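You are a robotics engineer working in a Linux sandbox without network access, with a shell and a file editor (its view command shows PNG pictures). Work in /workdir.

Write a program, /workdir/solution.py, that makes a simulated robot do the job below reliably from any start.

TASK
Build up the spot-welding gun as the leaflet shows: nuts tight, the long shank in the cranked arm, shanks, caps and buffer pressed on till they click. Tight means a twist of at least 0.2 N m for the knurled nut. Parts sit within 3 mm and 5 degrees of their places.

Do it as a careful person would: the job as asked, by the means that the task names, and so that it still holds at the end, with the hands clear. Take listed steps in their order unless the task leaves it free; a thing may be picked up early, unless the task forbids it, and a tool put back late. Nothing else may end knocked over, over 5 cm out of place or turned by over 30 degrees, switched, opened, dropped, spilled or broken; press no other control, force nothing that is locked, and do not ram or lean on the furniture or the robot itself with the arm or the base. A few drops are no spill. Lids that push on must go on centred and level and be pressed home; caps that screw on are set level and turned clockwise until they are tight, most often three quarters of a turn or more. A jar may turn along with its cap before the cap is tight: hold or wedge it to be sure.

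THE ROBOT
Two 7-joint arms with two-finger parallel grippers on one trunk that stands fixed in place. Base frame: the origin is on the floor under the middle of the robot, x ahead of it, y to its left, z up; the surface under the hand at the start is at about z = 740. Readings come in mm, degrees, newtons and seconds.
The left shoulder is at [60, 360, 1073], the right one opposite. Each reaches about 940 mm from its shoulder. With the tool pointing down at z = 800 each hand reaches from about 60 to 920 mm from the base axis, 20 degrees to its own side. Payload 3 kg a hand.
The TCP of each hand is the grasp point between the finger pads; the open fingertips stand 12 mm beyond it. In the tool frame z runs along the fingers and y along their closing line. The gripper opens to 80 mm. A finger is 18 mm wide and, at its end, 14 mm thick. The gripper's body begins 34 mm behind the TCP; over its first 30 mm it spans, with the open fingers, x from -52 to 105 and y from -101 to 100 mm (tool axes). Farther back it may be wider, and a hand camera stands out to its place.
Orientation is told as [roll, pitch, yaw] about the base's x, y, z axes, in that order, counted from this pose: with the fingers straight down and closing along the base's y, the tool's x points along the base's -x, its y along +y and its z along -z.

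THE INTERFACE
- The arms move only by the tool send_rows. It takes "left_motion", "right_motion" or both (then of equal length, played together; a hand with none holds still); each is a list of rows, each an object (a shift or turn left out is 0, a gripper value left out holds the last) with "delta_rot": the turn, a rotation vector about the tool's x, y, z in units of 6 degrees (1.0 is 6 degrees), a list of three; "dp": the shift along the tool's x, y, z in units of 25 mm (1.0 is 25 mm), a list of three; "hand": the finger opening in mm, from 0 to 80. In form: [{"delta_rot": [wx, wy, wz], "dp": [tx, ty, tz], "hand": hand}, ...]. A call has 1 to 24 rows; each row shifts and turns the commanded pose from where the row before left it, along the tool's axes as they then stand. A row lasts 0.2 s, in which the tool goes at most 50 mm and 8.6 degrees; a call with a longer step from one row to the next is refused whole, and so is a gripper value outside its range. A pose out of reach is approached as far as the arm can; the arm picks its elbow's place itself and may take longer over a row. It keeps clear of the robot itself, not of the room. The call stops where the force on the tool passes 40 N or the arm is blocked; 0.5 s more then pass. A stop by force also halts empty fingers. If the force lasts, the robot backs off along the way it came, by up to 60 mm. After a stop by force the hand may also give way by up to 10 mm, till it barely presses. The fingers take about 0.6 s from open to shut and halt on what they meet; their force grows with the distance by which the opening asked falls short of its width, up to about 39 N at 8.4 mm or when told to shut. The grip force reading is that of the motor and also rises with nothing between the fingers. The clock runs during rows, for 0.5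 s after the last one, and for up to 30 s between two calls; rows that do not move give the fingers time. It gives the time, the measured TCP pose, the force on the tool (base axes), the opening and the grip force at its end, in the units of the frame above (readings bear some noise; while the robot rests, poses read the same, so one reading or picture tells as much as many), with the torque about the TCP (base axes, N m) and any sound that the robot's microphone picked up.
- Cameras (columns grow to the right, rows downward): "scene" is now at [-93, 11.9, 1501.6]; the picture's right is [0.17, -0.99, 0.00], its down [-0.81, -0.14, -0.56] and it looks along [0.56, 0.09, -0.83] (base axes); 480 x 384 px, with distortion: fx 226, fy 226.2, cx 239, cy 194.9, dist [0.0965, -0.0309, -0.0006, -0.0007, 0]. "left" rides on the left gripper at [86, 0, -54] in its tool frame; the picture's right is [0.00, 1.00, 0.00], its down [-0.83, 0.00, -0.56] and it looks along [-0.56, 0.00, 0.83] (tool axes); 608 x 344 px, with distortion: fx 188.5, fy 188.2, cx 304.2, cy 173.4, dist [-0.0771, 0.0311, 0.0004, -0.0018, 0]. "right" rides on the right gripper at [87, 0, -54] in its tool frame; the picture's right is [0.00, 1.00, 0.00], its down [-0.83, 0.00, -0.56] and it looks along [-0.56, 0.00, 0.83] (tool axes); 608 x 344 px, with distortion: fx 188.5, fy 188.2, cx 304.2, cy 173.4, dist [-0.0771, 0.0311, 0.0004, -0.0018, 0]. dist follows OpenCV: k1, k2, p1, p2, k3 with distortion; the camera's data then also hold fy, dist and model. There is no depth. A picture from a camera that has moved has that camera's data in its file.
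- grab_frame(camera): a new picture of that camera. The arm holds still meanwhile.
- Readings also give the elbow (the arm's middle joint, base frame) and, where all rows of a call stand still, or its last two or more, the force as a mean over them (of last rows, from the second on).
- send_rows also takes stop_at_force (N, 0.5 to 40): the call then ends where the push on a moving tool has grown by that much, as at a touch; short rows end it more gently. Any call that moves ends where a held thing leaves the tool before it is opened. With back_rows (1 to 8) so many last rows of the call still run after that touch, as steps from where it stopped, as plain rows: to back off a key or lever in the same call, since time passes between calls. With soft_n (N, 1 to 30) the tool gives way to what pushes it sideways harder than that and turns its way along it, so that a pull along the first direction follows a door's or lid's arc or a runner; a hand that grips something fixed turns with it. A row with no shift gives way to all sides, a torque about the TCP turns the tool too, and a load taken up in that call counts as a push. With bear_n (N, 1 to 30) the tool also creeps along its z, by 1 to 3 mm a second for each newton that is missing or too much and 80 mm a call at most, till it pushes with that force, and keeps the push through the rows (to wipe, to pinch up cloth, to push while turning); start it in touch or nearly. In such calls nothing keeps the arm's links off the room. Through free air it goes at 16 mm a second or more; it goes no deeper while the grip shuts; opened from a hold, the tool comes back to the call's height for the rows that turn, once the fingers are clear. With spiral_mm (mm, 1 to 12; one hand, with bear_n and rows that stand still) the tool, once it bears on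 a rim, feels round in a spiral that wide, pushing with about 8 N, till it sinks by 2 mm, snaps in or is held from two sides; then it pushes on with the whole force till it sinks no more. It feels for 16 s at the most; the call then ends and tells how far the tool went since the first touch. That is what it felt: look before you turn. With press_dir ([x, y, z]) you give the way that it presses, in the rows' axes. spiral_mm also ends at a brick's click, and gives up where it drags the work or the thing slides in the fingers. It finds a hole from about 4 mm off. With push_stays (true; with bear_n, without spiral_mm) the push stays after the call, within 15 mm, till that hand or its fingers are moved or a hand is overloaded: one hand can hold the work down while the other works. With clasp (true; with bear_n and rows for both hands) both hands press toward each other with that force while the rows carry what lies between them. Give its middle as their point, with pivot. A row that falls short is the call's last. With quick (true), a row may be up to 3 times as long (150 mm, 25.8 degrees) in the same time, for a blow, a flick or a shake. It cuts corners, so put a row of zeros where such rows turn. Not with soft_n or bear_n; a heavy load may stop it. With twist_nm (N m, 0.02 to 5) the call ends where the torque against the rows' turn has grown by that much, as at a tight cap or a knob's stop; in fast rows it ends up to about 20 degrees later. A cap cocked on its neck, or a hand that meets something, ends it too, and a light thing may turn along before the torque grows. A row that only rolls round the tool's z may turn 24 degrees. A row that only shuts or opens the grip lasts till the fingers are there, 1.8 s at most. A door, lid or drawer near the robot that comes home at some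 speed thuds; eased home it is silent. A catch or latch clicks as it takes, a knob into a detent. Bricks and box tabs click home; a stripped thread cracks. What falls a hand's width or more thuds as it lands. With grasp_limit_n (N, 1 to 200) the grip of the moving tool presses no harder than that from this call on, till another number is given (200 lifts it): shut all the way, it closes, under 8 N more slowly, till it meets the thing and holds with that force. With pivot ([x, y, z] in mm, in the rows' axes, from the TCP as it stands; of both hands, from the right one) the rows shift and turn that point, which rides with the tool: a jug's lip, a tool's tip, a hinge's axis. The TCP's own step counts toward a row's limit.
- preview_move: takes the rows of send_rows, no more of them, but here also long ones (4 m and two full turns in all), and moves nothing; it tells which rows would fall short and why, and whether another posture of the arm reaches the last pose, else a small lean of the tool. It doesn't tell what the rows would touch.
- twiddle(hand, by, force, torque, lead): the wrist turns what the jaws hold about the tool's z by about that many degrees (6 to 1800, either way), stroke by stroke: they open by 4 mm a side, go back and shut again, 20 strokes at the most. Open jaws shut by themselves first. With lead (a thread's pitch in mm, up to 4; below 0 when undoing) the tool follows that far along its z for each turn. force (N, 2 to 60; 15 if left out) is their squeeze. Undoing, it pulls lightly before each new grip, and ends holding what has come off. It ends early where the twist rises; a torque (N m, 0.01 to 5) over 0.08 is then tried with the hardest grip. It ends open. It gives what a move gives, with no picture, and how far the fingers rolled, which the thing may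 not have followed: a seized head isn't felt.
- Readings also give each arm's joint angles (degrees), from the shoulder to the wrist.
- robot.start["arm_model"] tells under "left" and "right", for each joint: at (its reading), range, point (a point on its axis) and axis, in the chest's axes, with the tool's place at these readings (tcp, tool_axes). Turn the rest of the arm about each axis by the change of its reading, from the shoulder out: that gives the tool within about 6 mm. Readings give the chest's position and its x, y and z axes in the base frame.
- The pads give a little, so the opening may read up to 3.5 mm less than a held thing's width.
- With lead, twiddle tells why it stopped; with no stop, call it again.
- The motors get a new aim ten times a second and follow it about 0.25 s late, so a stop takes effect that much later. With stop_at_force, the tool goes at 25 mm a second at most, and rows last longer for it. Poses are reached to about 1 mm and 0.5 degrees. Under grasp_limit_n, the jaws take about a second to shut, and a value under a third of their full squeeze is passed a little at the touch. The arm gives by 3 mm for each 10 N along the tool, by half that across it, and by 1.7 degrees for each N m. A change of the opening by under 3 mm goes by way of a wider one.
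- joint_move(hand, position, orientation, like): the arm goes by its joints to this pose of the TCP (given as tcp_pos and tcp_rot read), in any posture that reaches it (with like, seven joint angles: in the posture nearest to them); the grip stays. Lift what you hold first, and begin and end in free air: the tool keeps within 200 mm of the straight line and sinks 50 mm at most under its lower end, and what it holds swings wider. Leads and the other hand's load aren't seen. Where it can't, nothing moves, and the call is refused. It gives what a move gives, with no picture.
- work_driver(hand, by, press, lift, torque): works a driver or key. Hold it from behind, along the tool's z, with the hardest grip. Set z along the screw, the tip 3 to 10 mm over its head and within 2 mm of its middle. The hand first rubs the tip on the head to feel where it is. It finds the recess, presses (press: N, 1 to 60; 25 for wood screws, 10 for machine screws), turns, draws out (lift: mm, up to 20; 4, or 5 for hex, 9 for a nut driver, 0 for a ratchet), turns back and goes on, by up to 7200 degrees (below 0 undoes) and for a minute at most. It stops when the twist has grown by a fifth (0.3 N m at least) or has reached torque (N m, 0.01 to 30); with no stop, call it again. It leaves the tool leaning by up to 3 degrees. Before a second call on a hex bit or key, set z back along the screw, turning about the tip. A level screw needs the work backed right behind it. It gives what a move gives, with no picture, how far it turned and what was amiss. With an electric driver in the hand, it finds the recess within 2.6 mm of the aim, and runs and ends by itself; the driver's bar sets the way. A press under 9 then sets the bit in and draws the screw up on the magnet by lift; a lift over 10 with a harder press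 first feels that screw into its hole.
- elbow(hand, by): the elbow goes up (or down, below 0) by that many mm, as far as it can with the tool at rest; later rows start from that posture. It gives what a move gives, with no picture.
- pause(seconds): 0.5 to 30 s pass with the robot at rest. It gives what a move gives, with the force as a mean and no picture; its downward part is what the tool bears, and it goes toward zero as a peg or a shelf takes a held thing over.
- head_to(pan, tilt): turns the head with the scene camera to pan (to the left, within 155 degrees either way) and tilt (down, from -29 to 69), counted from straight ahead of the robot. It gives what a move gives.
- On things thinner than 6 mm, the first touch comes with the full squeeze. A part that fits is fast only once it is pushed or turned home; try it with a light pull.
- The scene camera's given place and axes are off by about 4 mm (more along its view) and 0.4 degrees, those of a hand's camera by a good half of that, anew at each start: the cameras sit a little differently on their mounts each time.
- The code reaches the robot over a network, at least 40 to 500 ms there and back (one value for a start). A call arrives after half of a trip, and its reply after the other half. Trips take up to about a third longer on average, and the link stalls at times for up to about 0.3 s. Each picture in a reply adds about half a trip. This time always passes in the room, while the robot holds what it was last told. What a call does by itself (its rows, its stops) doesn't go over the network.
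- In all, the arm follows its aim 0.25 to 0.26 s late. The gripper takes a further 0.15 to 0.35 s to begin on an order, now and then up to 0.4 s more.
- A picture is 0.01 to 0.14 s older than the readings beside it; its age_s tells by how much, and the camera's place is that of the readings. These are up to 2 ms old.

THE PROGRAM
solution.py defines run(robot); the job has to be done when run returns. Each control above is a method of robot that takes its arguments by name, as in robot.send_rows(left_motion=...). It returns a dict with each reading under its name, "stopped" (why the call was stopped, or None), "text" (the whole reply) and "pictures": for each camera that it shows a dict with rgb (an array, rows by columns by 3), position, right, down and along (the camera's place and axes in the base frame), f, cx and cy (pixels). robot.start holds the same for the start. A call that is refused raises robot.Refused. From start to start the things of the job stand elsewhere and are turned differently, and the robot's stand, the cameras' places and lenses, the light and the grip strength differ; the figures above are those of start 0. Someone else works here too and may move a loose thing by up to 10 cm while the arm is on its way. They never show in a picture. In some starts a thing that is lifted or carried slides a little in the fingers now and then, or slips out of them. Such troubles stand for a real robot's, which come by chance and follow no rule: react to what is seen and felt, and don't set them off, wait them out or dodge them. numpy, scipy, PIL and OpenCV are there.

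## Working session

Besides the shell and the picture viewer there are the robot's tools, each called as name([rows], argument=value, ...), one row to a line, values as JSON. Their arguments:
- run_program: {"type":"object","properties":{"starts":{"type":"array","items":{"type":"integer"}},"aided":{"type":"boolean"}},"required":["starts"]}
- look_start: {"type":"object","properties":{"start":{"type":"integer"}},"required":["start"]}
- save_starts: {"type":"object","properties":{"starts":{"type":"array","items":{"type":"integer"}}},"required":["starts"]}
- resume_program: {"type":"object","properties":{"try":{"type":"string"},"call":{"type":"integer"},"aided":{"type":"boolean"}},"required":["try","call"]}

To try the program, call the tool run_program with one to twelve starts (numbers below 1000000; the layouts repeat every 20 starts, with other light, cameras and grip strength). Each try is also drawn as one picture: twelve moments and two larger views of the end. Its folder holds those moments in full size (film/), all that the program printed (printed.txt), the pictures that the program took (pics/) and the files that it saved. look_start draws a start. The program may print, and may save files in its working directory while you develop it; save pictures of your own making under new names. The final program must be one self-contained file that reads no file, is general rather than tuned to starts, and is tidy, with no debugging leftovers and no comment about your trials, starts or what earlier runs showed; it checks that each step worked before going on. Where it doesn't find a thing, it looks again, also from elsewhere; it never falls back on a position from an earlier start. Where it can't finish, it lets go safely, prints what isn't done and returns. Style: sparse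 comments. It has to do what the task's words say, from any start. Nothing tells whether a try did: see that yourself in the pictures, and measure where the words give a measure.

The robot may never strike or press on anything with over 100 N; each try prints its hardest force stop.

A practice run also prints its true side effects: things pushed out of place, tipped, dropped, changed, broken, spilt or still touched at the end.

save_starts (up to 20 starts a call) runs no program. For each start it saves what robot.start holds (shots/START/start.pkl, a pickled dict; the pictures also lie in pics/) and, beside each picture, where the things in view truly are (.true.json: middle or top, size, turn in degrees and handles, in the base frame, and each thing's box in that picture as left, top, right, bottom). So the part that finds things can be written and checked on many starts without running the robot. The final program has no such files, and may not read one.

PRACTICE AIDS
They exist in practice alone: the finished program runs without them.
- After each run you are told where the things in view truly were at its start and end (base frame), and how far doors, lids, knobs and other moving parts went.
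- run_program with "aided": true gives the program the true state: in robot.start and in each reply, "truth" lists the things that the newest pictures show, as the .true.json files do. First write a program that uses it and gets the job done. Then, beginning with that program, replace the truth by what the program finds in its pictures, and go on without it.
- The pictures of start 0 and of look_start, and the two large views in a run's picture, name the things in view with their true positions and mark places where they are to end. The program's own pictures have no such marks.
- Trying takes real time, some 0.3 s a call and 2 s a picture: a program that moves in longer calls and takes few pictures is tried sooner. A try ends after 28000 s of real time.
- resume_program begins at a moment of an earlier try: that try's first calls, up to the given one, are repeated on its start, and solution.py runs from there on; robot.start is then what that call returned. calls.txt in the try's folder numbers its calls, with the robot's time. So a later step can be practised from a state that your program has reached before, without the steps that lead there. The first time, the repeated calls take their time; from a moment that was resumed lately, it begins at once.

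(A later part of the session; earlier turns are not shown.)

```bash
cd /workdir && cat src/d_arm* src/f_move* src/g_find* src/k_steps*
```

```text
# ---------------------------------------------------------------- the arms

DOWN = turn(Y, 180)
CAMERA = np.array([86.0, 0, -54])
SIGHT = np.array([-0.37, 0, 0.93])


def tool_pose(position, yaw=0, pitch=0):
    return shift(position) @ turn(Z, yaw) @ turn(Y, pitch) @ DOWN


@functools.cache
def hand_shape(gap):
    return Shape(finger_solids(gap) + HAND_BODY[:1])


@functools.cache
def hand_bulk(gap):
    return Bulk([(s, np.eye(4)) for s in (finger_solids(gap) if gap is not None else []) + HAND_BODY])


def eased(pose, step):
    """Poses along a way, slow at both ends and at most a step or 8 degrees apart."""
    probe = [pose(t) for t in np.linspace(0, 1, 9)]
    steps = [inv(a) @ b for a, b in zip(probe, probe[1:])]
    n = int(8 * max(max(norm(s[:3, 3]) / step, norm(rotvec(s)) / 8) for s in steps)) + 1
    shares = np.cumsum([0.5] + [1] * (n - 1) + [0.5]) / n if n > 1 else [1]
    return [pose(t) for t in shares]


def straight(A, B, step):
    return eased(lambda t: between(A, B, t), step)


class Arm:
    def __init__(self, robot, name):
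        self.robot, self.name = robot, name
        self.side = 1 if name == 'left' else -1
        self.shoulder = np.array(robot.start['chest position']) + (60, 360 * self.side, 0)
        self.mount, self.bias = np.eye(4), np.zeros(3)
        self.offsets = []
        self.balance = None
        self.parked = False
        self.load = None
        self.mishaps = []
        self.sounds = ''
        self.note(robot.start)
        self.aim = self.pose

    def note(self, reply):
        self.reply = reply
        self.pose = shift(reply[self.name + '_tcp_pos'] + self.bias)
        self.pose[:3, :3] = Rotation.from_euler('xyz', reply[self.name + '_tcp_rot'], degrees=True).as_matrix() @ DOWN[:3, :3]
        self.gap = reply[self.name + '_finger_gap']
        self.force = np.array(reply[self.name + '_force'])
        self.joints = np.array(reply[self.name + '_joint angles'])
        self.sounds += str(reply.get('heard') or '')
        return reply

    def rebase(self, offset, views):
        """Shifts this arm's readings, so that both arms agree on where things are."""
        self.bias = self.bias + offset
        self.aim, self.pose = shift(offset) @ self.aim, shift(offset) @ self.pose
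        for view in views:
            view.T, view.tool = shift(offset) @ view.T, shift(offset) @ view.tool
            view.masks = [(shape, view.tool) for shape, _ in view.masks]

    def call(self, control, **arguments):
        self.note(getattr(self.robot, control)(hand=self.name, **arguments))
        self.aim = self.pose
        return self.reply

    def posture(self, T):
        """With the elbow up: the wrist's distance from the shoulder, and the hand's roll."""
        ahead, side, axis = T[:3, :3].T
        flange = T[:3, 3] - 207 * axis - self.shoulder
        forearm = flange * (1, 1, 0)
        for _ in range(3):
            back = forearm @ axis * axis - forearm
            x, y, z = (flange + 88 / math.hypot(*back, 1e-6) * back).tolist()
            distance, level = math.hypot(x, y, z), math.hypot(x, y, 1e-6)
            d = min(max(distance, 70), 719)
            dip = math.acos((d * d + 392.8 ** 2 - 326.6 ** 2) / (2 * d * 392.8)) + 0.211 - math.atan2(z, level)
            forearm = np.array([math.cos(dip) * x / level, math.cos(dip) * y / level, -math.sin(dip)])
        return distance, wrap(math.degrees(math.atan2(side @ back, ahead @ back)) + 45 * self.side) - 45 * self.side

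    def strain(self, T):
        """0 for an easy pose, up to 1 at the limits of the arm; above 1 it is out of reach."""
        distance, roll = self.posture(T)
        return max(0, (distance - 620) / 82, (300 - distance) / 65, (abs(roll + 45 * self.side) - 110) / 38)

    def awkwardness(self, T):
        """A cost for a rolled wrist, and for poses like those in which something went wrong before."""
        alike = sum(norm(T[:3, 3] - M[:3, 3]) < 20 and np.trace(T[:3, :3].T @ M[:3, :3]) > 2.8 for M in self.mishaps)
        return 0.3 * (self.posture(T)[1] / 90) ** 2 + 2 * alike

    def polar(self, T):
        """Radius and heading from the shoulder, and the hand's yaw, counted so that the wrist can follow it."""
        d = T[:3, 3] - self.shoulder
        yaw = heading(T[:3, 1]) - 90
        return np.array([norm(d[:2]), heading(d), heading(d) + wrap(yaw - heading(d) + 45 * self.side) - 45 * self.side])

    def arc(self, A, B, inward=0):
        """The tool's poses on a swing about the shoulder, as a function of the share of the way."""
        a, b = self.polar(A), self.polar(B)
        A0, B0 = turn(Z, -a[2]) @ A, turn(Z, -b[2]) @ B

        def pose(t):
            radius, bearing, yaw = a + t * (b - a) - (inward * np.sin(np.pi * t), 0, 0)
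            T = turn(Z, yaw) @ between(A0, B0, t)
            T[:2, 3] = apply(turn(Z, bearing), radius * X)[:2] + self.shoulder[:2]
            return T
        return pose

    def send(self, path, gap=None, **options):
        """Plays one row for each tool pose of the path."""
        for i in range(0, len(path), 24):
            rows = []
            for T in path[i:i + 24]:
                step = inv(self.aim) @ T
                rows.append({'dp': (step[:3, 3] / 25).round(5).tolist(), 'delta_rot': (rotvec(step) / 6).round(5).tolist()})
                if gap is not None:
                    rows[-1]['hand'] = float(np.clip(gap, 0, 80))
                self.aim = T
            self.note(self.robot.send_rows(**{self.name + '_motion': rows}, **options))
            if self.reply['stopped'] or 'bear_n' in options or 'soft_n' in options:
                self.aim = self.pose
            if self.reply['stopped']:
                return False
        return True

    def line(self, goal, step=30, gap=None, **options):
        return self.send(straight(self.aim, goal, step), gap, **options)

    def nudge(self, offset, **options):
        return self.line(shift(offset) @ self.aim, **options)

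    def feel(self, offset, force=5):
        """Goes by the offset or up to a touch, and tells how much of the way is left. A touch has to recur to count."""
        goal = shift(offset) @ self.aim
        for _ in range(3):
            before = self.pose[:3, 3]
            if self.line(goal, 8, stop_at_force=force):
                return 0
            left = (goal[:3, 3] - self.pose[:3, 3]) @ unit(np.asarray(offset, float))
            if left < 4 or norm(self.pose[:3, 3] - before) < 2.5:
                break
        return left

    def settle(self, goal, within=0.4, point=(0, 0, 0), axis=Z):
        """Steps on until the readings, not only the command, put the tool's point at the goal across the axis."""
        for _ in range(6):
            error, tilt = apply(goal, point) - apply(self.pose, point), rotvec(goal @ inv(self.pose))
            if norm(error - 0.7 * (error @ axis) * axis) < within and norm(tilt) < 2.5 * within:
                break
            self.line(shift(0.7 * error) @ turned_about(self.aim, apply(self.aim, point), tilt, 0.6))

    def grip(self, gap):
        for _ in range(3):
            if self.send([self.aim] * 2, gap) or self.gap > gap - 2 > 0:
                break

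    def look(self):
        pic = self.robot.grab_frame(camera=self.name)['pictures'][self.name]
        view = View({**pic, 'position': pic['position'] + self.bias}, self.mount)
        self.offsets.append(inv(view.given) @ self.pose)
        # The camera's place is steadier than the tool's reading, so the tool's pose is taken from it.
        offset = shift(np.median([T[:3, 3] for T in self.offsets], 0))
        offset[:3, :3] = Rotation.from_matrix([T[:3, :3] for T in self.offsets]).mean().as_matrix()
        view.tool = view.given @ offset
        view.masks = [(hand_shape(round(self.gap) + 1), view.tool)]
        view.arm, view.balance = self, self.balance
        return view


def at_height(T, z):
    return shift(0, 0, z - T[2, 3]) @ T


def route(bench, arm, goal, gap):
    """A way up, round and down to the goal that keeps the hand and its load clear of everything."""
    start, load = arm.aim, arm.load
    around = bench.obstacles(goal[:3, 3], 2000, load and load.part)
    moving = [(s, np.eye(4)) for s in finger_solids(gap) + HAND_BODY]
    moving = Bulk(moving + ([(s, load.held) for s in load.part.shape.solids] if load else []))
    best = -np.inf, None
    for height, inward in sorted(itertools.product((70, 100, 135, 170, 230, 320, 400), (0, 60, 120, -60)),
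                                 key=lambda o: o[0] + 1.5 * abs(o[1])):
        A, B = (at_height(T, max(T[2, 3], BENCH_LEVEL + height)) for T in (start, goal))
        swing = eased(arm.arc(A, B, inward), 42)
        room = min(min(around.clearance(moving, T), moving.lowest(T) - BENCH_LEVEL - 15) for T in [A] + swing)
        room -= 100 * max(0, max(map(arm.strain, swing)) - max(0.9, arm.strain(start), arm.strain(goal)))
        if room > best[0]:
            rise = straight(start, A, 30) if A[2, 3] > start[2, 3] + 1 else []
            sink = straight(B, goal, 30) if B[2, 3] > goal[2, 3] + 1 else []
            best = room, rise + swing + sink
        if room > 18:
            break
    return best[1]


def vantage(bench, arm, point, distance, swing=0):
    """The cost and pose for a look at a point, from the shoulder's side or swung round from there."""
    wish = heading(point - arm.shoulder) + swing
    options = []
    for turned, pitch, farther in itertools.product(range(-180, 180, 30), (0, 15, 30), (0, 50)):
        T = tool_pose(point, wish + turned, pitch) @ shift(-CAMERA - (distance + farther) * SIGHT)
        options.append((2 * effort(arm, T) + abs(turned) / 60 + pitch / 20 + farther / 40, T))
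    around = bench.obstacles(point, 500)
    for cost, T in sorted(options, key=lambda o: o[0]):
        if cost < np.inf and around.clearance(hand_bulk(80), T) > 20:
            eye = apply(T, CAMERA)
            if not GUN.blocks(apply(inv(bench.gun), eye), apply(inv(bench.gun), [point + 12 * Z]))[0] or point[2] > BENCH_LEVEL + 30:
                return cost, T
    return np.inf, None


# ---------------------------------------------------------------- finding things

HUES = {'red': (0, 13), 'copper': (37, 13), 'brass': (76, 13), 'green': (137, 22)}


def ramp(v, low, high):
    return np.clip((v - low) / (high - low), 0, 1)


def bench_colour(views):
    P = level_grid(300, 850, -450, 700, BENCH_LEVEL, 10).reshape(-1, 3)
    colours = np.vstack([v.sample(v.project(P[v.sees(P)])) for v in views if v.sees(P).any()])
    blueness = np.log(colours[:, 2] + 4) - np.log(colours[:, 0] + 4)
    return np.median(colours[blueness > np.percentile(blueness, 60)], 0)


def paint_maps(view, paints):
    """How well each pixel matches each paint, with the bench's blue as the white balance."""
    r, g, b = np.log((view.img + 4) / (view.balance + 4).astype(np.float32)).transpose(2, 0, 1)
    light, u, v = (r + g + b) / 3, r - g - 0.14, g - b - 0.135
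    strength, hue = ramp(np.hypot(u, v), 0.12, 0.26), np.degrees(np.arctan2(v, u))
    blue = ramp(-(u + v) * 0.707, 0.05, 0.13) * (1 - ramp(np.abs(u - v), 0.12, 0.25))
    neutral = (1 - blue) * (1 - strength)
    maps = {'bench': blue, 'steel': neutral, 'grey': neutral, 'black': neutral * ramp(-light, -0.1, 0.15),
            'white': neutral * ramp(light, 0.3, 0.6), 'silver': neutral * ramp(light, -0.1, 0.3)}
    if 'grey' in paints and view.expected is not None:
        shaded = ramp(cv2.dilate(light, np.ones((31, 31))) - light, 0.2, 0.45)
        maps['grey'] = neutral * np.where(view.expected == PAINTS.index('bench'), 1, shaded)
    for paint in set(paints) & set(HUES):
        maps[paint] = strength * np.exp(-0.5 * (wrap(hue - HUES[paint][0]) / HUES[paint][1]) ** 4)
    return np.dstack([maps[paint] for paint in paints]).astype(np.float32)


def probe_search(views, probes, poses):
    """The pose at which groups of points (paint, weight, points) fall best on their paints."""
    total = np.zeros(len(poses))
    for view in views:
        maps = paint_maps(view, [paint for paint, _, _ in probes])
        placed = inv(view.T) @ poses
        for k, (_, weight, P) in enumerate(probes):
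            uv = view.pixels((P @ placed[:, :3, :3].transpose(0, 2, 1) + placed[:, None, :3, 3]).astype(np.float32))
            total += weight * np.where(view.holds(uv), view.sample(uv, maps[..., k].copy()), 0.3).mean(1)
    return poses[total.argmax()]


def pose_grid(centre, reach, step, turns):
    offsets = level_grid(-reach[0], reach[0], -reach[1], reach[1], 0, step).reshape(-1, 3)
    poses = np.repeat([centre @ turn(Z, a) for a in turns], len(offsets), 0)
    poses[:, :3, 3] += np.tile(offsets, (len(turns), 1))
    return poses


def rim(x0, x1, y0, y1, z=0, spacing=25):
    return outline_mark([(x0, y0, z), (x1, y0, z), (x1, y1, z), (x0, y1, z)], spacing)[0]


def leaflet_points(u, t):
    return np.array([(a, 162 * b, 263 * b) for a in u for b in t])


GUN_PROBES = [('steel', 1, rim(-138, 160, -114, 79, 9)), ('bench', 1, rim(-156, 180, -133, 98)),
              ('copper', 0.4, np.array([(x, -100, 35) for x in range(-30, 75, 12)] + [(x, -54, 55) for x in (32, 55, 75)]))]
TRAY_PROBES = [('white', 1, rim(-88, 88, -87, 87, 8)), ('white', -1, rim(-104, 104, -103, 103, 4)),
               ('copper', 0.3, np.array([(x, y, 16) for x in CRADLES for y in (-65, -57)]))]
LEAFLET_PROBES = [('white', 1, np.vstack([leaflet_points(range(-200, 201, 25), [0.02]),
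                                          leaflet_points((-205, 205), np.arange(0.05, 1, 0.1))])),
                  ('white', -1, np.vstack([leaflet_points(range(-200, 201, 25), [-0.04]),
                                           leaflet_points((-224, 224), np.arange(0.05, 1, 0.1))]))]


def coarse_pose(views, probes, guess, reach, turns):
    T = probe_search(views, probes, pose_grid(guess, reach, 12, range(-turns, turns + 1, 6)))
    return probe_search(views, probes, pose_grid(T, (12, 12), 3, np.arange(-6, 6.1, 1.5)))


def find_fixtures(views):
    gun = coarse_pose(views, GUN_PROBES, at(620, 100, BENCH_LEVEL, -90), (300, 300), 24)
    tray = coarse_pose(views, TRAY_PROBES, gun @ shift(330, 0, 0), (200, 180), 30)
    leaflet = coarse_pose(views, LEAFLET_PROBES, gun @ shift(-40, 160, 0), (90, 200), 24)
    return gun, tray, leaflet


def calibrate(views, gun, tray, reaches=(8, 6, 4, 3, 2)):
    """Fits the camera's seat on the hand together with the poses of gun and tray."""
    def poses(x):
        return twist(x[:6]), gun @ at(*x[6:10]), tray @ at(x[10], x[11], x[8], x[12])

    def scene(x):
        mount, gun, tray = poses(x)
        return [(v, v.given @ mount, shape, T) for v in views for shape, T in ((GUN, gun), (TRAY, tray))]

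    mount, gun, tray = poses(align(scene, (2, 2, 3, 0.2, 0.2, 0.2, 9, 9, 0.3, 3, 9, 9, 3), reaches))
    for view in views:
        view.T = view.given @ mount
    return mount, gun, tray


def closer_pose(views, probes, T):
    return probe_search(views, probes, pose_grid(T, (28, 28), 4, range(-6, 7, 2)))


def best_of_neighbours(views, shape, T):
    """Guards against a fit that has caught on edges which run beside the right ones."""
    poses = [fit(views, shape, T @ shift(x, y, 0), (3, 3, 0, 0, 0, 1), (3, 2, 1.5)) for x in (-5, 0, 5) for y in (-5, 0, 5)]
    return max(poses, key=lambda T: edge_score(views, shape, T)[0])


# ---------------------------------------------------------------- the leaflet's steps

# The part, what it sits on, its pose there, how far it slides on, and how it is made fast.
Step = collections.namedtuple('Step', 'name host seat slide fixing', defaults=[None])
FIXED_SOCKET = shift(-167, -3.3, 10) @ turn(X, -90)
MOVING_SOCKET = shift(-173, 39.3, 10) @ turn(X, 90)
STEPS = [
    Step('straight arm', 'gun', at(-6, -100, 35), 46),
    Step('clamp plate', 'gun', at(-6, -100, 55), 26),
    Step('nut', 'gun', at(-6, -100, 65), 16, 'screw'),
    Step('buffer', 'gun', at(*PEG, 34.5), 13, 'click'),
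    Step('washer', 'gun', at(0, 0, 30), 56),
    Step('sleeve', 'gun', at(64, 0, 30), 56),
    Step('cranked arm', 'gun', at(0, 0, 35), 51),
    Step('large bush', 'gun', at(0, 0, 35), 51),
    Step('small bush', 'cranked arm', at(*LINK, 10), 10),
    Step('pin', 'cranked arm', at(*LINK, -4), 28),
    Step('side plate', 'gun', at(32, 0, 60), 26),
    Step('nut', 'gun', at(0, 0, 70), 16, 'screw'),
    Step('nut', 'gun', at(64, 0, 70), 16, 'screw'),
    Step('shunt', 'gun', at(38, -54, 55), 20),
    Step('nut', 'gun', at(38, -54, 59.2), 16, 'screw'),
    Step('nut', 'cranked arm', at(*CRANK_STUD, 24.2), 16, 'screw'),
    Step('short shank', 'straight arm', FIXED_SOCKET, 15.3, 'click'),
    Step('long shank', 'cranked arm', MOVING_SOCKET, 15.3, 'click'),
    Step('cap', 'straight arm', FIXED_SOCKET @ shift(0, 0, 29.9), 7.5, 'click'),
    Step('cap', 'cranked arm', MOVING_SOCKET @ shift(0, 0, 43.9), 7.5, 'click'),
]
KIT = [step.name for step in STEPS]


def choose(bench, arms, parts, target):
    """What to do next to bring one of the parts to the target: ('fit' or 'relay', grip), ('drag', part, ...) or None."""
    best = np.inf, None
    for part in sorted(parts, key=lambda p: -p.pose[2, 2] * 500 + norm(p.centre - target[:3, 3])):
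        cost, grip = plan_direct(bench, arms, part, target, best[0] - 0.5)
        if grip:
            best = cost, ('fit', grip)
    for part in parts:
        if best[0] > 9:
            cost, grip = plan_relay(bench, arms, part, target)
            best = min(best, (cost + 4, ('relay', grip)), key=lambda o: o[0])
        if best[0] > 9 and (part.lying or part.name not in ROUND) and grip_cost(bench, arms, part) > 6:
            cost, *drag = plan_drag(bench, arms, part, target)
            best = min(best, (cost + 6 + 9 * part.lying, ('drag', part, *drag)), key=lambda o: o[0])
    return best
```

```bash
cd /workdir && cat src/e_plan*
```

```text
# ---------------------------------------------------------------- the bench and the ways to take hold of things

def at(x, y, z, yaw=0):
    return shift(x, y, z) @ turn(Z, yaw)


def across(angle):
    return turn(Z, angle)[:3, 0]


# Where a part is pinched: the point, the closing line (None on a round part), the width there,
# how far the fingertips may go past the point, and a cost for the less handy ones.
HOLDS = {
    'straight arm': [((x, 0, 10), Y, 16, 7, abs(x + 65) / 20) for x in (-65, -50, -80, -95)],
    'clamp plate': [((x, 0, 5), Y, 24, 4, abs(x) / 12) for x in (0, -12, 12, -22, 22)] + [((0, 0, 5), X, 66, 4, 2)],
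    'nut': [((0, 0, 10), None, 25.2, 6, 0), ((0, 0, 11.5), None, 25.2, 3, 2)],
    'buffer': [((0, 0, 11), None, 18, 7, 0), ((0, 0, 13), None, 18, 4, 1.5), ((0, 0, 5), None, 18, 4, 3)],
    'washer': [((0, 0, 2.4), None, 34, 2, 0)],
    'sleeve': [((0, 0, 21), None, 19.6, 8, 0), ((0, 0, 25), None, 19.6, 4, 1.5)],
    'cranked arm': [((*s * across(151)[:2], 10), across(61), 37.4 - s / 8, 7, abs(s - 48) / 10) for s in (48, 41, 56)],
    'large bush': [((0, 0, 22), None, 30, 4, 0), ((0, 0, 5), None, 17.4, 4, 2)],
    'small bush': [((0, 0, 12), None, 20, 4, 0), ((0, 0, 2), None, 11.4, 3, 3)],
    'pin': [((0, 0, 33), None, 18, 4, 0)],
    'side plate': [((x, 0, 5), Y, 32, 4, abs(x) / 12) for x in (0, -12, 12, -24, 24)],
    'shunt': [((-87, 10.3, 7), across(46), 14, 5.5, 0), ((-76, 3.7, 7), across(70), 14, 5.5, 0.5),
              ((-94, 20.7, 7), across(22), 14, 5.5, 0.5)],
    'short shank': [((0, 0, 27), None, 16, 4, 0)],
    'long shank': [((0, 0, 33), None, 16, 4, 0)],
    'cap': [((0, 0, 11), None, 16, 4, 0)],
}
ROUND = {name for name, holds in HOLDS.items() if holds[0][1] is None}
TWO_WAY = {'clamp plate', 'side plate'}
# The tilts at which a part can lie, the handiest first.
RESTS = {'nut': (0, 90, 180), 'buffer': (0, 90, 180), 'sleeve': (0, 90), 'large bush': (0, 73, 180), 'small bush': (0, 67, 180),
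         'pin': (0, 85, 180), 'short shank': (90,), 'long shank': (90,), 'cap': (90, 0, 180)}
# How far over its seat a part may be let go.
DROPS = {'washer': (0, 8, 14), 'sleeve': (0, 6), 'large bush': (3,), 'small bush': (3,), 'pin': (1,)}
PITCHES = (0, 10, -10, 18, -18, 25, -25, 32, -31, 39, -36, 45, 52)


class Part:
    def __init__(self, name, pose):
        self.name, self.shape, self.pose = name, SHAPES[name], pose
        self.step = None
        self.just_found = False

    @property
    def centre(self):
        return apply(self.pose, self.shape.centre)

    @property
    def floor(self):
        return apply(self.pose, self.shape.points)[:, 2].min()

    @property
    def lying(self):
        return self.name in ROUND and abs(self.pose[2, 2]) < 0.8

    def overlaps(self, other):
        return any(b.shape.distance(apply(inv(b.pose) @ a.pose, [s.centre for s in a.shape.solids])).min() < 2
                   for a, b in ((self, other), (other, self)))


@functools.cache
def part_bulk(name):
    return Bulk([(s, np.eye(4)) for s in SHAPES[name].solids])


class Bench:
    def __init__(self, gun, tray, leaflet):
        self.gun, self.tray, self.leaflet = gun, tray, leaflet
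        self.outline, self.parts = None, []

    def things(self, without=None):
        fixed = [(GUN, self.gun), (TRAY, self.tray), (LEAFLET, self.leaflet)]
        return fixed + [(p.shape, p.pose) for p in self.parts if p is not without]

    def loose(self, name=None):
        return [p for p in self.parts if p.step is None and name in (None, p.name)]

    def fitted(self, name):
        return next(p for p in self.parts if p.step and p.name == name)

    def host_pose(self, step):
        return self.gun if step.host == 'gun' else self.fitted(step.host).pose

    def move_host(self, host, pose):
        host.pose = pose
        for part in self.parts:
            if part.step and part.step.host == host.name:
                part.pose = pose @ part.step.seat

    def obstacles(self, near, reach, without=None, above=0):
        """The solids within reach of a point that stand higher than a level."""
        placed = [(s, T) for shape, T in self.things(without) for s in shape.solids
                  if norm(apply(T, s.centre) - near) < reach + s.radius and apply(T, s.points)[:, 2].max() > above]
        return Bulk(placed or [(LEAFLET.solids[0], self.leaflet)])

    def margin(self, part, T):
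        """How far inside the bench's edges the part would be."""
        return -self.outline.distance(apply(T, part.shape.points)).max()

    @contextlib.contextmanager
    def supposing(self, part, pose):
        before, part.pose = part.pose, pose
        yield
        part.pose = before


def spun_to(pose, direction):
    """The pose of a round part, turned about its own axis till its y lies toward the direction."""
    return pose @ turn(Z, heading(direction @ pose[:3, :3]) - 90)


def on_bench(shape, T, level=BENCH_LEVEL):
    return shift(0, 0, level - apply(T, shape.points)[:, 2].min()) @ T


def crowding(clearance, least=1.0):
    return np.inf if clearance < least else 4 * (max(0, 9 - clearance) / 8) ** 2


def effort(arm, T):
    strain = arm.strain(T)
    return np.inf if strain > 1 else 3 * strain ** 2


def cheapest(options, count=None):
    return sorted((o for o in options if o[0] < np.inf), key=lambda o: o[0])[:count]


class Grip:
    """One way to take a part: the tool's pose, the opening on the way in, and the part's pose in the tool."""

    def __init__(self, arm, part, pose, tool, width, cost):
        self.arm, self.part, self.tool, self.width, self.cost = arm, part, tool, width, cost
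        self.held = inv(tool) @ (spun_to(pose, tool[:3, 1]) if part.name in ROUND else pose)
        self.key = arm.name, (self.held * (20, 20, 20, 0.5)).round().astype(int).tobytes()
        self.opening = self.quality = None


def grip_poses(part, pose, point, closing):
    """The tool's poses with its fingers on either side of the point, and the cost of their lean."""
    axis = pose[:3, 2]
    if closing is not None:
        yaws = heading(pose[:3, :3] @ closing) + np.array([-90, 90])
    else:
        yaws = heading(axis) + np.array([0, 180]) if part.lying else range(0, 360, 15)
    for yaw, pitch, roll in itertools.product(yaws, PITCHES, (0, 6, -6, 11, -11) if part.lying else (0,)):
        yield turned_about(tool_pose(point, yaw, pitch), point, axis, roll), (pitch / 28) ** 2 + 0.3 * (pitch < 0) + abs(roll) / 8


def grips(arms, part):
    poses, floor = [part.pose], part.floor
    if part.name == 'sleeve' and part.lying:
        poses.append(turned_about(part.pose, part.centre, Z, 180))
    for pose, (point, closing, width, past, cost) in itertools.product(poses, HOLDS[part.name]):
        for tool, lean in grip_poses(part, pose, apply(pose, point), closing):
            corner = 9 * abs(tool[2, 0]) + (width / 2 + 18) * abs(tool[2, 1])
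            depth = min(past, (tool[2, 3] - floor - 0.7 - corner) / -tool[2, 2])
            if depth > (2 if part.lying else -1):
                tool = tool @ shift(0, 0, depth - 12)
                for arm in arms:
                    total = cost + lean + (past - depth) / 4 + effort(arm, tool) + arm.awkwardness(tool)
                    if total < np.inf:
                        yield Grip(arm, part, pose, tool, width, total)


def room_cost(around, floor, tool, width, slack):
    """The cost of the hand's nearness to other things, and the widest of the openings that is safe there."""
    best = np.inf, width + slack[-1]
    if hand_bulk(None).lowest(tool) > floor + 3:
        for extra in slack:
            cost = crowding(around.clearance(hand_bulk(round(width + extra)), tool)) + (slack[0] - extra) / 6
            best = min(best, (cost, width + extra))
            if cost < 0.5:
                break
    return best


def grip_room(around, grip):
    part = grip.part
    if part.name in ROUND and hand_bulk(round(grip.width + 2)).clearance(part_bulk(part.name), grip.held) < 0.3:
        return np.inf
    cost, grip.opening = room_cost(around, part.floor, grip.tool, grip.width, (14, 9, 5))
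    return cost


def free_grips(bench, arms, part):
    """The grips that have room, with their costs, roughly the best first."""
    around = bench.obstacles(part.centre, 260, part, part.floor + 1)
    for grip in sorted(grips(arms, part), key=lambda g: g.cost):
        cost = grip.cost + grip_room(around, grip)
        if cost < np.inf:
            yield cost, grip


def best_way_in(grip, held, target, around):
    """The cost of bringing the held part to its place, the part's pose there, and how far over it to let go."""
    name, options, best = grip.part.name, [], (np.inf, None, 0)
    for spin in range(0, 360, 15) if name in ROUND else (0, 180) if name in TWO_WAY else (0,):
        tool = target @ turn(Z, spin) @ inv(held)
        lean = angle_between(tool[:3, 2], -Z)
        if lean < 70 and abs(tool[2, 1]) < 0.55:
            options.append((effort(grip.arm, tool) + (lean / 40) ** 2 + 6 * abs(tool[2, 1]) + grip.arm.awkwardness(tool), tool))
    for (cost, tool), drop in itertools.product(cheapest(options), DROPS.get(name, (0,))):
        if cost + drop / 8 < best[0]:
            cost += drop / 8 + room_cost(around, BENCH_LEVEL, shift(0, 0, drop + 2) @ tool, grip.width, (7,))[0] / 2
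            if cost < best[0]:
                best = cost, tool @ held, drop
    return best


def plan_direct(bench, arms, part, target, bound=np.inf):
    """The cost of the best grip that both lifts the part and brings it to the target, and that grip."""
    here = bench.obstacles(part.centre, 260, part, part.floor + 1)
    there = bench.obstacles(target[:3, 3], 330, part)
    ways, best = {}, (bound, None)
    for grip in sorted(grips(arms, part), key=lambda g: g.cost):
        if grip.cost >= best[0]:
            break
        if grip.key not in ways:
            ways[grip.key] = best_way_in(grip, grip.held, target, there)[0]
        if grip.cost + ways[grip.key] < best[0]:
            best = min(best, (grip.cost + ways[grip.key] + grip_room(here, grip), grip), key=lambda o: o[0])
    return best if best[1] else (np.inf, None)


def set_downs(name, width, held):
    """How the held part can be set on the bench: the cost, its pose when let go, and the pose it comes to rest in."""
    shape, options = SHAPES[name], []
    for rank, rest in enumerate(RESTS.get(name, (0,))[:2]):
        leeway = 0 if name not in ROUND or (name, rest) == ('pin', 0) else 32 if rest else 18
        for side, off in itertools.product((1, -1), range(-leeway, leeway + 1, 2)):
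            T = on_bench(shape, turn(Y, side * (rest + off)) @ shift(-shape.centre))
            tool = T @ inv(held)
            body = hand_bulk(None).lowest(tool) - BENCH_LEVEL
            if body > 3.5 and hand_bulk(round(width + 8)).lowest(tool) > BENCH_LEVEL + 0.3:
                cost = 9 * rank + (off / 12) ** 2 + crowding(body) / 2 + 2 * (1 + tool[2, 2])
                options.append((cost, T, on_bench(shape, turn(Y, side * rest) @ shift(-shape.centre))))
    return cheapest(options, 1)


def free_spots(bench, arms, part, near):
    P = level_grid(200, 900, -600, 800, BENCH_LEVEL + 4, 25).reshape(-1, 3)
    room = np.min([shape.distance(apply(inv(T), P)) for shape, T in bench.things(part)] + [-bench.outline.distance(P)], 0)
    need = min(part.shape.radius, 50) + 22
    options = [(sum(min(effort(arm, tool_pose(p)), 4) for arm in arms) + norm(p - near) / 250 + 4 * need / r, p)
               for p, r in zip(P, room) if r > need]
    spots = []
    for _, p in cheapest(options):
        if all(norm(p - q) > 45 for q in spots):
            spots.append(p)
    return [p * (1, 1, 0) for p in spots]


def best_set_down(bench, arms, grip, held, target, onward):
    """A free spot for the held part: the cost, its pose when let go and at rest. onward() rates the pose at rest."""
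    part, options = grip.part, []
    around = bench.obstacles(target[:3, 3], 2000, part)
    for cost, T, rest in set_downs(part.name, grip.width, held):
        for rank, spot in enumerate(free_spots(bench, arms, part, target[:3, 3])):
            placings = [at(*spot, yaw) for yaw in range(0, 360, 30)]
            placings = cheapest((effort(grip.arm, S @ T @ inv(held)) + grip.arm.awkwardness(S @ T @ inv(held)), S) for S in placings)
            roomy = [(c, S) for c, S in placings if bench.margin(part, S @ T) > 18 and around.clearance(part_bulk(part.name), S @ T) > 15
                     and around.clearance(hand_bulk(round(grip.width + 14)), S @ T @ inv(held)) > 8]
            for c, S in roomy[:1] if part.name in ROUND and rest[2, 2] > 0.9 else roomy[::3]:
                with bench.supposing(part, S @ rest):
                    options.append((cost + c + rank / 10 + onward(), S @ T, S @ rest))
            if len(cheapest(options)) >= 4 or len(options) > 24:
                break
    return min(options + [(np.inf, None, None)], key=lambda o: o[0])


def anywhere(bench, arms, grip):
    """A pose for the held part on a free spot, with the hand upright."""
    tools = [tool_pose(spot, yaw) for spot in free_spots(bench, arms, grip.part, grip.arm.pose[:3, 3])[:5] for yaw in range(0, 360, 30)]
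    around = bench.obstacles(tools[0][:3, 3], 2000, grip.part)
    poses = [on_bench(grip.part.shape, tool @ grip.held) for tool in tools]
    return min(poses, key=lambda T: effort(grip.arm, T @ inv(grip.held)) + max(0, 12 - bench.margin(grip.part, T))
               + max(0, 12 - around.clearance(part_bulk(grip.part.name), T))
               + max(0, 8 - around.clearance(hand_bulk(round(grip.width + 14)), T @ inv(grip.held))))


def grip_cost(bench, arms, part):
    return min([cost for cost, _ in itertools.islice(free_grips(bench, arms, part), 6)] + [np.inf])


def onward_cost(bench, arms, part, target):
    """What it takes to go on from where the part lies; one on its side may have to be stood up first."""
    cost = plan_direct(bench, arms, part, target, 20)[0]
    return min(cost, 14 + grip_cost(bench, arms, part)) if part.lying else cost


def plan_relay(bench, arms, part, target):
    """The cost of the best grip for setting the part down the right way up and in easier reach, and that grip."""
    seen, options = {}, []
    for cost, grip in free_grips(bench, arms, part):
        if grip.key not in seen:
            seen[grip.key] = set_downs(part.name, grip.width, grip.held)
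        options += [(cost + way[0], cost, grip) for way in seen[grip.key]]
    for _, cost, grip in cheapest(options, 3):
        cost += best_set_down(bench, arms, grip, grip.held, target, lambda: onward_cost(bench, arms, part, target))[0]
        if cost < np.inf:
            return cost, grip
    return np.inf, None


def plan_drag(bench, arms, part, target):
    """For a part that lies too tight for the fingers: the cost, arm, tool pose and shift to slide it out by a fingertip."""
    around = bench.obstacles(part.centre, 420, part, part.floor + 1)
    point = apply(part.pose, HOLDS[part.name][0][0]) if part.name not in ROUND else part.centre
    top = 200 - min(s.entry(apply(inv(part.pose), point + (6, 0, 200)), -part.pose[2:3, :3])[0] for s in part.shape.solids) + point[2]
    presses = []
    for arm, yaw, pitch in itertools.product(arms, range(0, 360, 15), (0, 12, -12, 22, -22, 32)):
        tool = tool_pose((*point[:2], top + 9 * abs(np.sin(np.radians(pitch)))), yaw, pitch) @ shift(0, 0, -12)
        cost = effort(arm, tool) + arm.awkwardness(tool) + (pitch / 20) ** 2
        if cost < np.inf:
            presses.append((cost + room_cost(around, part.floor, tool, 0, (2,))[0], arm, tool))
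    ways = heading(part.pose[:3, 2]) + np.array([0, 180]) if part.lying else range(0, 360, 30)
    start, options = min(around.clearance(part_bulk(part.name), part.pose), 8), []
    for way in ways:
        usable = cheapest(presses, 25)
        for length in range(15, 211, 15):
            move = shift(length * across(way))
            usable = [(c, arm, tool) for c, arm, tool in usable
                      if arm.strain(move @ tool) < 1 and around.clearance(hand_bulk(2), move @ tool) > 1]
            room = around.clearance(part_bulk(part.name), move @ part.pose)
            if not usable or room < start - 1.5 or bench.margin(part, move @ part.pose) < 15:
                break
            if length % 30 == 0:
                with bench.supposing(part, move @ part.pose):
                    cost = grip_cost(bench, arms, part)
                options.append((usable[0][0] + cost + length / 60 + crowding(room / 2, -5), *usable[0][1:], move))
                if cost < 1.5:
                    break
    return min(options + [(np.inf,)], key=lambda o: o[0])
```

```bash
cd /workdir && cat src/h_parts* src/m_job*
```

```text
# The paints in front of which each paint does not show.
HIDDEN_BY = {'copper': ['copper'], 'brass': ['brass'], 'red': ['red'], 'green': ['green'], 'black': ['black', 'grey'],
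             'grey': ['grey', 'black', 'silver', 'steel'], 'silver': ['grey', 'silver', 'steel', 'white']}
BORES = {'sleeve': 6, 'washer': 6, 'large bush': 6, 'small bush': 4.2, 'nut': 4.2}
CELL = 4


def paints_of(shape):
    return sorted({s.paint for s in shape.solids} & set(HIDDEN_BY))


def evidence(view, paints):
    """For each paint and pixel: whether it shows, and whether it could be told from the known things there."""
    telling = [~np.isin(view.expected, [PAINTS.index(p) for p in HIDDEN_BY[paint] + [None]]) for paint in paints]
    telling = np.dstack([cv2.erode(t.astype(np.float32), np.ones((5, 5))) for t in telling])
    return paint_maps(view, paints), telling


def bench_outline(views):
    """The bench top, as a solid over all the ground that the pictures show in its colour."""
    P = level_grid(100, 1200, -800, 1000, BENCH_LEVEL, 8)
    votes = np.zeros(P.shape[:2], np.float32)
    for view in views:
        ok = view.sees(P.reshape(-1, 3)).reshape(votes.shape) & (norm(P - view.eye) < 600)
        votes[ok] += view.sample(view.project(P[ok]), paint_maps(view, ['bench'])[..., 0]) - 0.5
    solid = cv2.morphologyEx((votes > 0.2).astype(np.uint8), cv2.MORPH_OPEN, np.ones((4, 4)))
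    _, labels, stats, _ = cv2.connectedComponentsWithStats(solid)
    return Solid(prism(P[np.isin(labels, np.flatnonzero(stats[1:, 4] > 400) + 1)][:, :2], 0, 2000), edges=False)


class Volume:
    """Cells of the space over the bench, each with the pictures' agreement that a paint is there."""

    def __init__(self, views, paints, outline, centre, reach, height):
        low = np.maximum(centre - reach, outline.points.min(0))
        high = np.minimum(centre + reach, outline.points.max(0))
        ground = level_grid(low[0], high[0], low[1], high[1], BENCH_LEVEL + CELL / 2, CELL)
        self.size = (*ground.shape[:2], height // CELL)
        self.P = (ground[:, :, None] + CELL * np.outer(range(self.size[2]), Z)).reshape(-1, 3).astype(np.float32)
        over_bench = np.repeat(outline.distance(ground) < 0, self.size[2])
        doubt, weight = np.zeros((2, len(paints), len(self.P)), np.float32)
        for view in views:
            index = np.flatnonzero(over_bench & (norm(self.P - view.eye.astype(np.float32)) < 400))
            uv, distance = view.project(self.P[index]), norm(self.P[index] - view.eye)
            ok = view.holds(uv) & (distance < view.sample(uv, view.depth) + 2)
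            index, uv, nearness = index[ok], uv[ok], (200 / distance[ok]) ** 2
            shows, telling = evidence(view, paints)
            for k in range(len(paints)):
                w = view.sample(uv, telling[..., k].copy()) * nearness
                doubt[k, index] += w * (1 - view.sample(uv, shows[..., k].copy()))
                weight[k, index] += w
        self.cells = dict(zip(paints, np.exp(-3 * doubt / (weight + 1e-3)) * weight / (weight + 0.1)))

    def remove(self, part):
        ground = self.P[::self.size[2]] * (1, 1, 0)
        distance = np.min([part.shape.distance(apply(inv(part.pose), ground + z * Z)) for z in (part.floor + 4, part.centre[2])], 0)
        for cells in self.cells.values():
            cells[np.repeat(distance < 7, self.size[2])] = 0

    def matches(self, name, rotation):
        """The scores and places at which the part, so turned, fills cells of its paints and has none around it."""
        groups = template(name, rotation)
        paint, inside, _ = groups[0]
        anchor = inside[norm(inside - inside.mean(0)).argmin()]
        strides = np.array([self.size[1] * self.size[2], self.size[2], 1])
        index = np.flatnonzero(self.cells[paint] > 0.4)
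        level = index % self.size[2] - anchor[2]
        ok = (level >= 0) & (level + max(g[1][:, 2].max() for g in groups) < self.size[2])
        index, score = index[ok], -0.01 * level[ok]
        for paint, inside, around in groups:
            for probes, weight in ((inside, 1), (around, -1)):
                score += weight / len(groups) * self.cells[paint].take(index[:, None] + (probes - anchor) @ strides, mode='clip').mean(1)
        return score, self.P[index] - CELL * (anchor + Z / 2)


def standing(name, rotation):
    """The part's pose, so turned, with its middle over the origin and its lowest point at zero."""
    shape, T = SHAPES[name], turn(Z, rotation[1]) @ turn(X, rotation[0])
    return shift(*-apply(T, shape.centre)[:2], -apply(T, shape.points)[:, 2].min()) @ T


@functools.cache
def template(name, rotation):
    shape, T = SHAPES[name], standing(name, rotation)
    corners = apply(T, shape.points) / CELL
    low, high = np.floor(corners.min(0) - (2, 2, 0)).astype(int), np.ceil(corners.max(0) + (3, 3, 0)).astype(int)
    cells = np.indices(high - low).reshape(3, -1).T + low
    P = apply(inv(T), (cells + Z / 2) * CELL)
    distances = np.array([s.distance(P) for s in shape.solids])
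    groups = []
    for paint in paints_of(shape):
        own = distances[[s.paint == paint for s in shape.solids]].min(0)
        inside = cells[(own < 0.5) & (norm(P[:, :2]) >= BORES.get(name, 0))]
        around = cells[(own < 8) & (distances.min(0) > 3.5) & (cells[:, 2] >= inside[:, 2].min()) & (cells[:, 2] <= inside[:, 2].max())]
        groups.append((paint, *(np.random.default_rng(0).permutation(c)[:70] for c in (inside, around))))
    return groups


def rotations(name):
    if name not in ROUND:
        return [(0, yaw) for yaw in range(0, 180 if name in TWO_WAY else 360, 5)]
    return [(tilt, yaw) for tilt in RESTS.get(name, (0,)) for yaw in (range(0, 360, 20) if tilt % 180 else (0,))]


def candidates(volume, name, count):
    """The likeliest poses of a part: for each of a few places, the best of each way to lie there."""
    found = []
    for rotation in rotations(name):
        score, places = volume.matches(name, rotation)
        for _ in range(count):
            if len(score) and score.max() > 0.15:
                k = score.argmax()
                found.append((score[k], rotation, places[k]))
                score[norm((places - places[k])[:, :2]) < 18] = 0
    found.sort(key=lambda f: -f[0])
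    for _ in range(count):
        here = [f for f in found if norm((f[2] - found[0][2])[:2]) < 18]
        found = found and [f for f in found if norm((f[2] - found[0][2])[:2]) >= 18]
        taken = []
        for score, (tilt, yaw), place in here:
            alike = [y for t, y in taken if t == tilt]
            if score > here[0][0] - 0.3 and len(alike) < 2 and all(abs(wrap(y - yaw)) > 70 for y in alike):
                taken.append((tilt, yaw))
                yield shift(place) @ standing(name, (tilt, yaw))


def rested(shape, T, things):
    """The pose brought onto each surface under the part that is near enough to bear it."""
    floor, under = apply(T, shape.points)[:, 2].min(), apply(T, shape.centre)
    levels = set()
    for other, pose in things:
        for solid in other.solids:
            top = apply(pose, solid.points)[:, 2].max()
            if abs(top - floor) < 10 and solid.distance(apply(inv(pose), [(*under[:2], top - 0.5)]))[0] < 0:
                levels.add(round(top, 1))
    levels = levels or [BENCH_LEVEL if floor < BENCH_LEVEL + 10 else floor]
    return [shift(0, 0, level - floor) @ T for level in levels]


def nearest_views(views, point, count):
    seeing = [v for v in views if v.sees((point + 10 * unit(v.eye - point))[None], border=8)[0]]
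    return sorted(seeing, key=lambda v: norm(v.eye - point))[:count]


def paint_score(views, shape, T):
    """The share of the part's outline with its paint on the inside, less that with the paint outside too."""
    paints, total, count = paints_of(shape), 6.0, 12.0
    for view in views:
        uv = [view.project(apply(T, s.points)) for s in shape.solids]
        low = np.clip(np.vstack(uv).min(0).astype(int) - 8, 0, view.size)
        high = np.clip(np.vstack(uv).max(0).astype(int) + 9, 0, view.size)
        if (high - low).min() < 8:
            continue
        window = view.window(low, high)
        shows, telling = evidence(window, paints)
        in_sight = window.depth > norm(apply(T, shape.centre) - view.eye) - shape.radius / 3
        masks = np.zeros((len(uv), *in_sight.shape), np.uint8)
        for mask, points in zip(masks, uv):
            cv2.fillConvexPoly(mask, cv2.convexHull(((points - low) * 8).astype(np.int32)), 1, shift=3)
        whole = cv2.dilate(masks.max(0), np.ones((3, 3)))
        for k, paint in enumerate(paints):
            own = masks[[s.paint == paint for s in shape.solids]].max(0)
            inside = cv2.erode(own, np.ones((3, 3))) * telling[..., k] * in_sight
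            outside = cv2.dilate(own, np.ones((11, 11))) * (1 - whole) * telling[..., k] * in_sight
            total += (inside * shows[..., k]).sum()
            count += inside.sum() + (outside * shows[..., k]).sum()
    return total / count


def match(views, shape, T):
    return np.sqrt(edge_score(views, shape, T)[0]) * paint_score(views, shape, T)


def refined(views, name, T, doubt):
    """The pose that fits the pictures best near T, and how well it fits."""
    shape = SHAPES[name]
    upright = name in ROUND and abs(T[2, 2]) > 0.95
    spread = (doubt, doubt, 0.3, 0, 0, 0 if upright else doubt * 90 / shape.radius)
    T = fit(views, shape, T, spread, (5, 3, 2, 1.5) if doubt > 2 else (2.5, 1.5, 1.5))
    return T, match(views, shape, T)


def sightings(volume, views, things, name, count):
    found = []
    for T in [T for guess in candidates(volume, name, count) for T in rested(SHAPES[name], guess, things)]:
        near = nearest_views(views, apply(T, SHAPES[name].centre), 4)
        if near:
            part = Part(name, T)
            part.pose, quality = refined(near, name, T, 3)
            found.append((quality + 0.05 * (T[2, 2] > 0.99), part))
    return found


def identify(bench, views, names, centre, reach, height=48, sure=0):
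    """Looks for the named parts among what the bench's known things do not explain; the surest go first."""
    for view in views:
        view.expect(bench.things())
    paints = sorted({paint for name in names for paint in paints_of(SHAPES[name])})
    volume = Volume(views, paints, bench.outline, centre, reach, height)
    names, parts = list(names), []
    for least, large in ((0.5, True), (0.7, False), (0.6, False), (0.52, False), (0.42, True), (0.45, False)):
        found = [f for name in set(names) if (name not in ROUND) == large and least >= sure
                 for f in sightings(volume, views, bench.things(), name, 1 if large else names.count(name) + 2)]
        for quality, part in sorted(found, key=lambda f: -f[0]):
            if quality > least and part.name in names and not any(part.overlaps(other) for other in parts):
                part.pose = refined(nearest_views(views, part.centre, 7), part.name, part.pose, 3)[0]
                parts.append(part)
                names.remove(part.name)
                volume.remove(part)
    return parts


# ---------------------------------------------------------------- getting about and keeping track

# Points of the gun frame to look at: x, y, z, the camera's distance and its swing round the point.
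CALIBRATION_LOOKS = {
    'left': [(-20, -40, 35, 250, 0), (-20, -60, 35, 165, 60), (20, -20, 35, 190, -65), (-60, 0, 35, 175, 170)],
    'right': [(120, -40, 35, 250, 0), (60, -70, 35, 170, -55), (180, 0, 35, 200, 70), (300, 0, 35, 170, -170)],
}
SURVEY_LOOKS = {
    'left': [(-230, 90, 0, 230, 0), (-450, 80, 0, 240, 0), (-470, -150, 0, 240, 0), (-250, -150, 0, 230, 0), (-40, -210, 0, 230, 0)],
    'right': [(240, 150, 0, 220, 0), (450, 130, 0, 230, 0), (480, -80, 0, 230, 0), (330, -60, 0, 190, 0), (430, -270, 0, 230, 0),
              (260, -230, 0, 220, 0), (100, -190, 0, 220, 0)],
}


class Unfinished(Exception):
    pass


class Station:
    """The two arms, and what they have seen of the bench."""

    def __init__(self, robot):
        self.robot = robot
        self.arms = [Arm(robot, 'left'), Arm(robot, 'right')]
        self.bench = None

    def park(self, arm):
        goal = tool_pose((310, 540 * arm.side, 1040), -10 * arm.side)
        if not arm.parked:
            path = route(self.bench, arm, goal, arm.gap) if self.bench else eased(arm.arc(arm.aim, goal), 42)
            arm.parked = arm.send(path)

    def travel(self, arm, goal, gap=None):
        """Takes the arm to the goal, with the other out of the way. Without a gap the fingers stay as they are."""
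        self.park(self.arms[arm is self.arms[0]])
        arm.parked = False
        for _ in range(2):
            path = route(self.bench, arm, goal, max(arm.gap, gap or 0))
            rising = len(list(itertools.takewhile(lambda T: norm((T - arm.aim)[:2, 3]) < 0.1 < (T - arm.aim)[2, 3], path)))
            arrived = arm.send(path[:rising]) and self.raise_elbow(arm) and arm.send(path[rising:], gap)
            if arrived and norm((arm.pose - goal)[:3, 3]) < 8:
                return True
            if arm.load and arm.gap < arm.load.width - 5:
                return False
            arm.aim = arm.pose if not arrived else arm.aim
        arm.mishaps.append(goal)
        return False

    def raise_elbow(self, arm):
        if abs(arm.joints[2]) > 45:
            aim = arm.aim
            arm.call('elbow', by=300)
            arm.aim = aim
        return True

    def look_at(self, arm, point, distance, swing=0):
        pose = vantage(self.bench, arm, point, distance, swing)[1]
        return [arm.look()] if pose is not None and self.travel(arm, pose, 80) else []

    def tour(self, arm, looks, extra_swing=0):
        return [view for *point, distance, swing in looks
                for view in self.look_at(arm, apply(self.bench.gun, point), distance, swing + extra_swing)]

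    def look_round(self, point, distance, swings):
        arm = min(self.arms, key=lambda a: vantage(self.bench, a, point, distance)[0] + a.parked / 2 + norm(point - a.shoulder) / 300)
        return [view for swing in swings for view in self.look_at(arm, point, distance, swing)]

    def survey(self):
        for arm in self.arms:
            self.park(arm)
        scene = View(self.robot.grab_frame(camera='scene')['pictures']['scene'])
        scene.balance = bench_colour([scene])
        self.bench = Bench(*find_fixtures([scene]))
        bench, views = self.bench, []
        for arm in self.arms[::-1]:
            own = self.tour(arm, CALIBRATION_LOOKS[arm.name] + SURVEY_LOOKS[arm.name])
            arm.balance = bench_colour(own)
            for view in own:
                view.balance = arm.balance
            if not views:
                bench.gun, bench.tray = closer_pose(own, GUN_PROBES, bench.gun), closer_pose(own, TRAY_PROBES, bench.tray)
            _, gun, tray = calibrate(own, bench.gun, bench.tray)
            arm.mount, gun, tray = calibrate(own, best_of_neighbours(own[:4], GUN, gun), tray, (4, 3, 2, 1.5, 1.5))
            if views:
                arm.rebase(bench.gun[:3, 3] - gun[:3, 3], own)
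            else:
                bench.gun, bench.tray = gun, tray
            views += own
        bench.leaflet = fit(views, LEAFLET, closer_pose(views, LEAFLET_PROBES, bench.leaflet), (9, 9, 0, 0, 0, 3), (8, 5, 3, 2),
                            [(GUN, bench.gun)])
        bench.outline = bench_outline(views)
        bench.parts = identify(bench, views, KIT, bench.gun[:3, 3], 800)

    def missing(self):
        return list((collections.Counter(KIT) - collections.Counter(p.name for p in self.bench.parts)).elements())

    def review(self, views, centre, reach, sure):
        """Forgets the loose parts that are no longer where they were, and looks for all that are missing."""
        bench = self.bench
        loose, bench.parts = bench.loose(), [p for p in bench.parts if p.step]
        for view in views:
            view.expect(bench.things())
        for part in loose:
            near = [v for v in nearest_views(views, part.centre, 3) if norm(v.eye - part.centre) < 280]
            if len(near) < 2 or refined(near, part.name, part.pose, 3)[1] > 0.3:
                bench.parts.append(part)
        if self.missing():
            for part in identify(bench, views, self.missing(), centre, reach, 112, sure):
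                part.just_found = True
                bench.parts.append(part)

    def search(self, name, point):
        """Looks for a missing part round the point, then ever wider."""
        count = self.missing().count(name)
        views = self.look_round(point, 170, (0, 75, -75))
        self.review(views, point, 130, 0.5)
        if self.missing().count(name) == count:
            for angle in range(0, 360, 72):
                views += self.look_round(point + 110 * across(angle), 190, (angle / 2 - 72,))
            self.review(views, point, 240, 0.5)
        for swing in (0, 70):
            if self.missing().count(name) == count:
                for arm in self.arms:
                    views += self.tour(arm, SURVEY_LOOKS[arm.name] + CALIBRATION_LOOKS[arm.name][1:], swing)
                self.review(views, self.bench.gun[:3, 3], 800, 0)

    def find_again(self, part):
        self.bench.parts.remove(part)
        self.search(part.name, np.r_[part.centre[:2], min(part.centre[2], BENCH_LEVEL + 35)])

    def glance(self, arm, without=None):
        return arm.look().expect(self.bench.things(without))

    def register(self, view, step):
        """Corrects the arm's readings by how the gun looks from here, and measures what the step's part sits on."""
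        bench = self.bench
        view.expect(bench.things())
        gun = fit([view], GUN, bench.gun, (1, 1, 0.5, 0, 0, 0), (3, 2, 1.5, 1.5))
        view.arm.rebase(bench.gun[:3, 3] - gun[:3, 3], [view])
        if step.host != 'gun':
            host = bench.fitted(step.host)
            view.expect(bench.things(host))
            bench.move_host(host, fit([view], host.shape, host.pose, (0.5, 0.5, 0, 0, 0, 1.5), (5, 3, 2, 1.5), about=host.pose))
```

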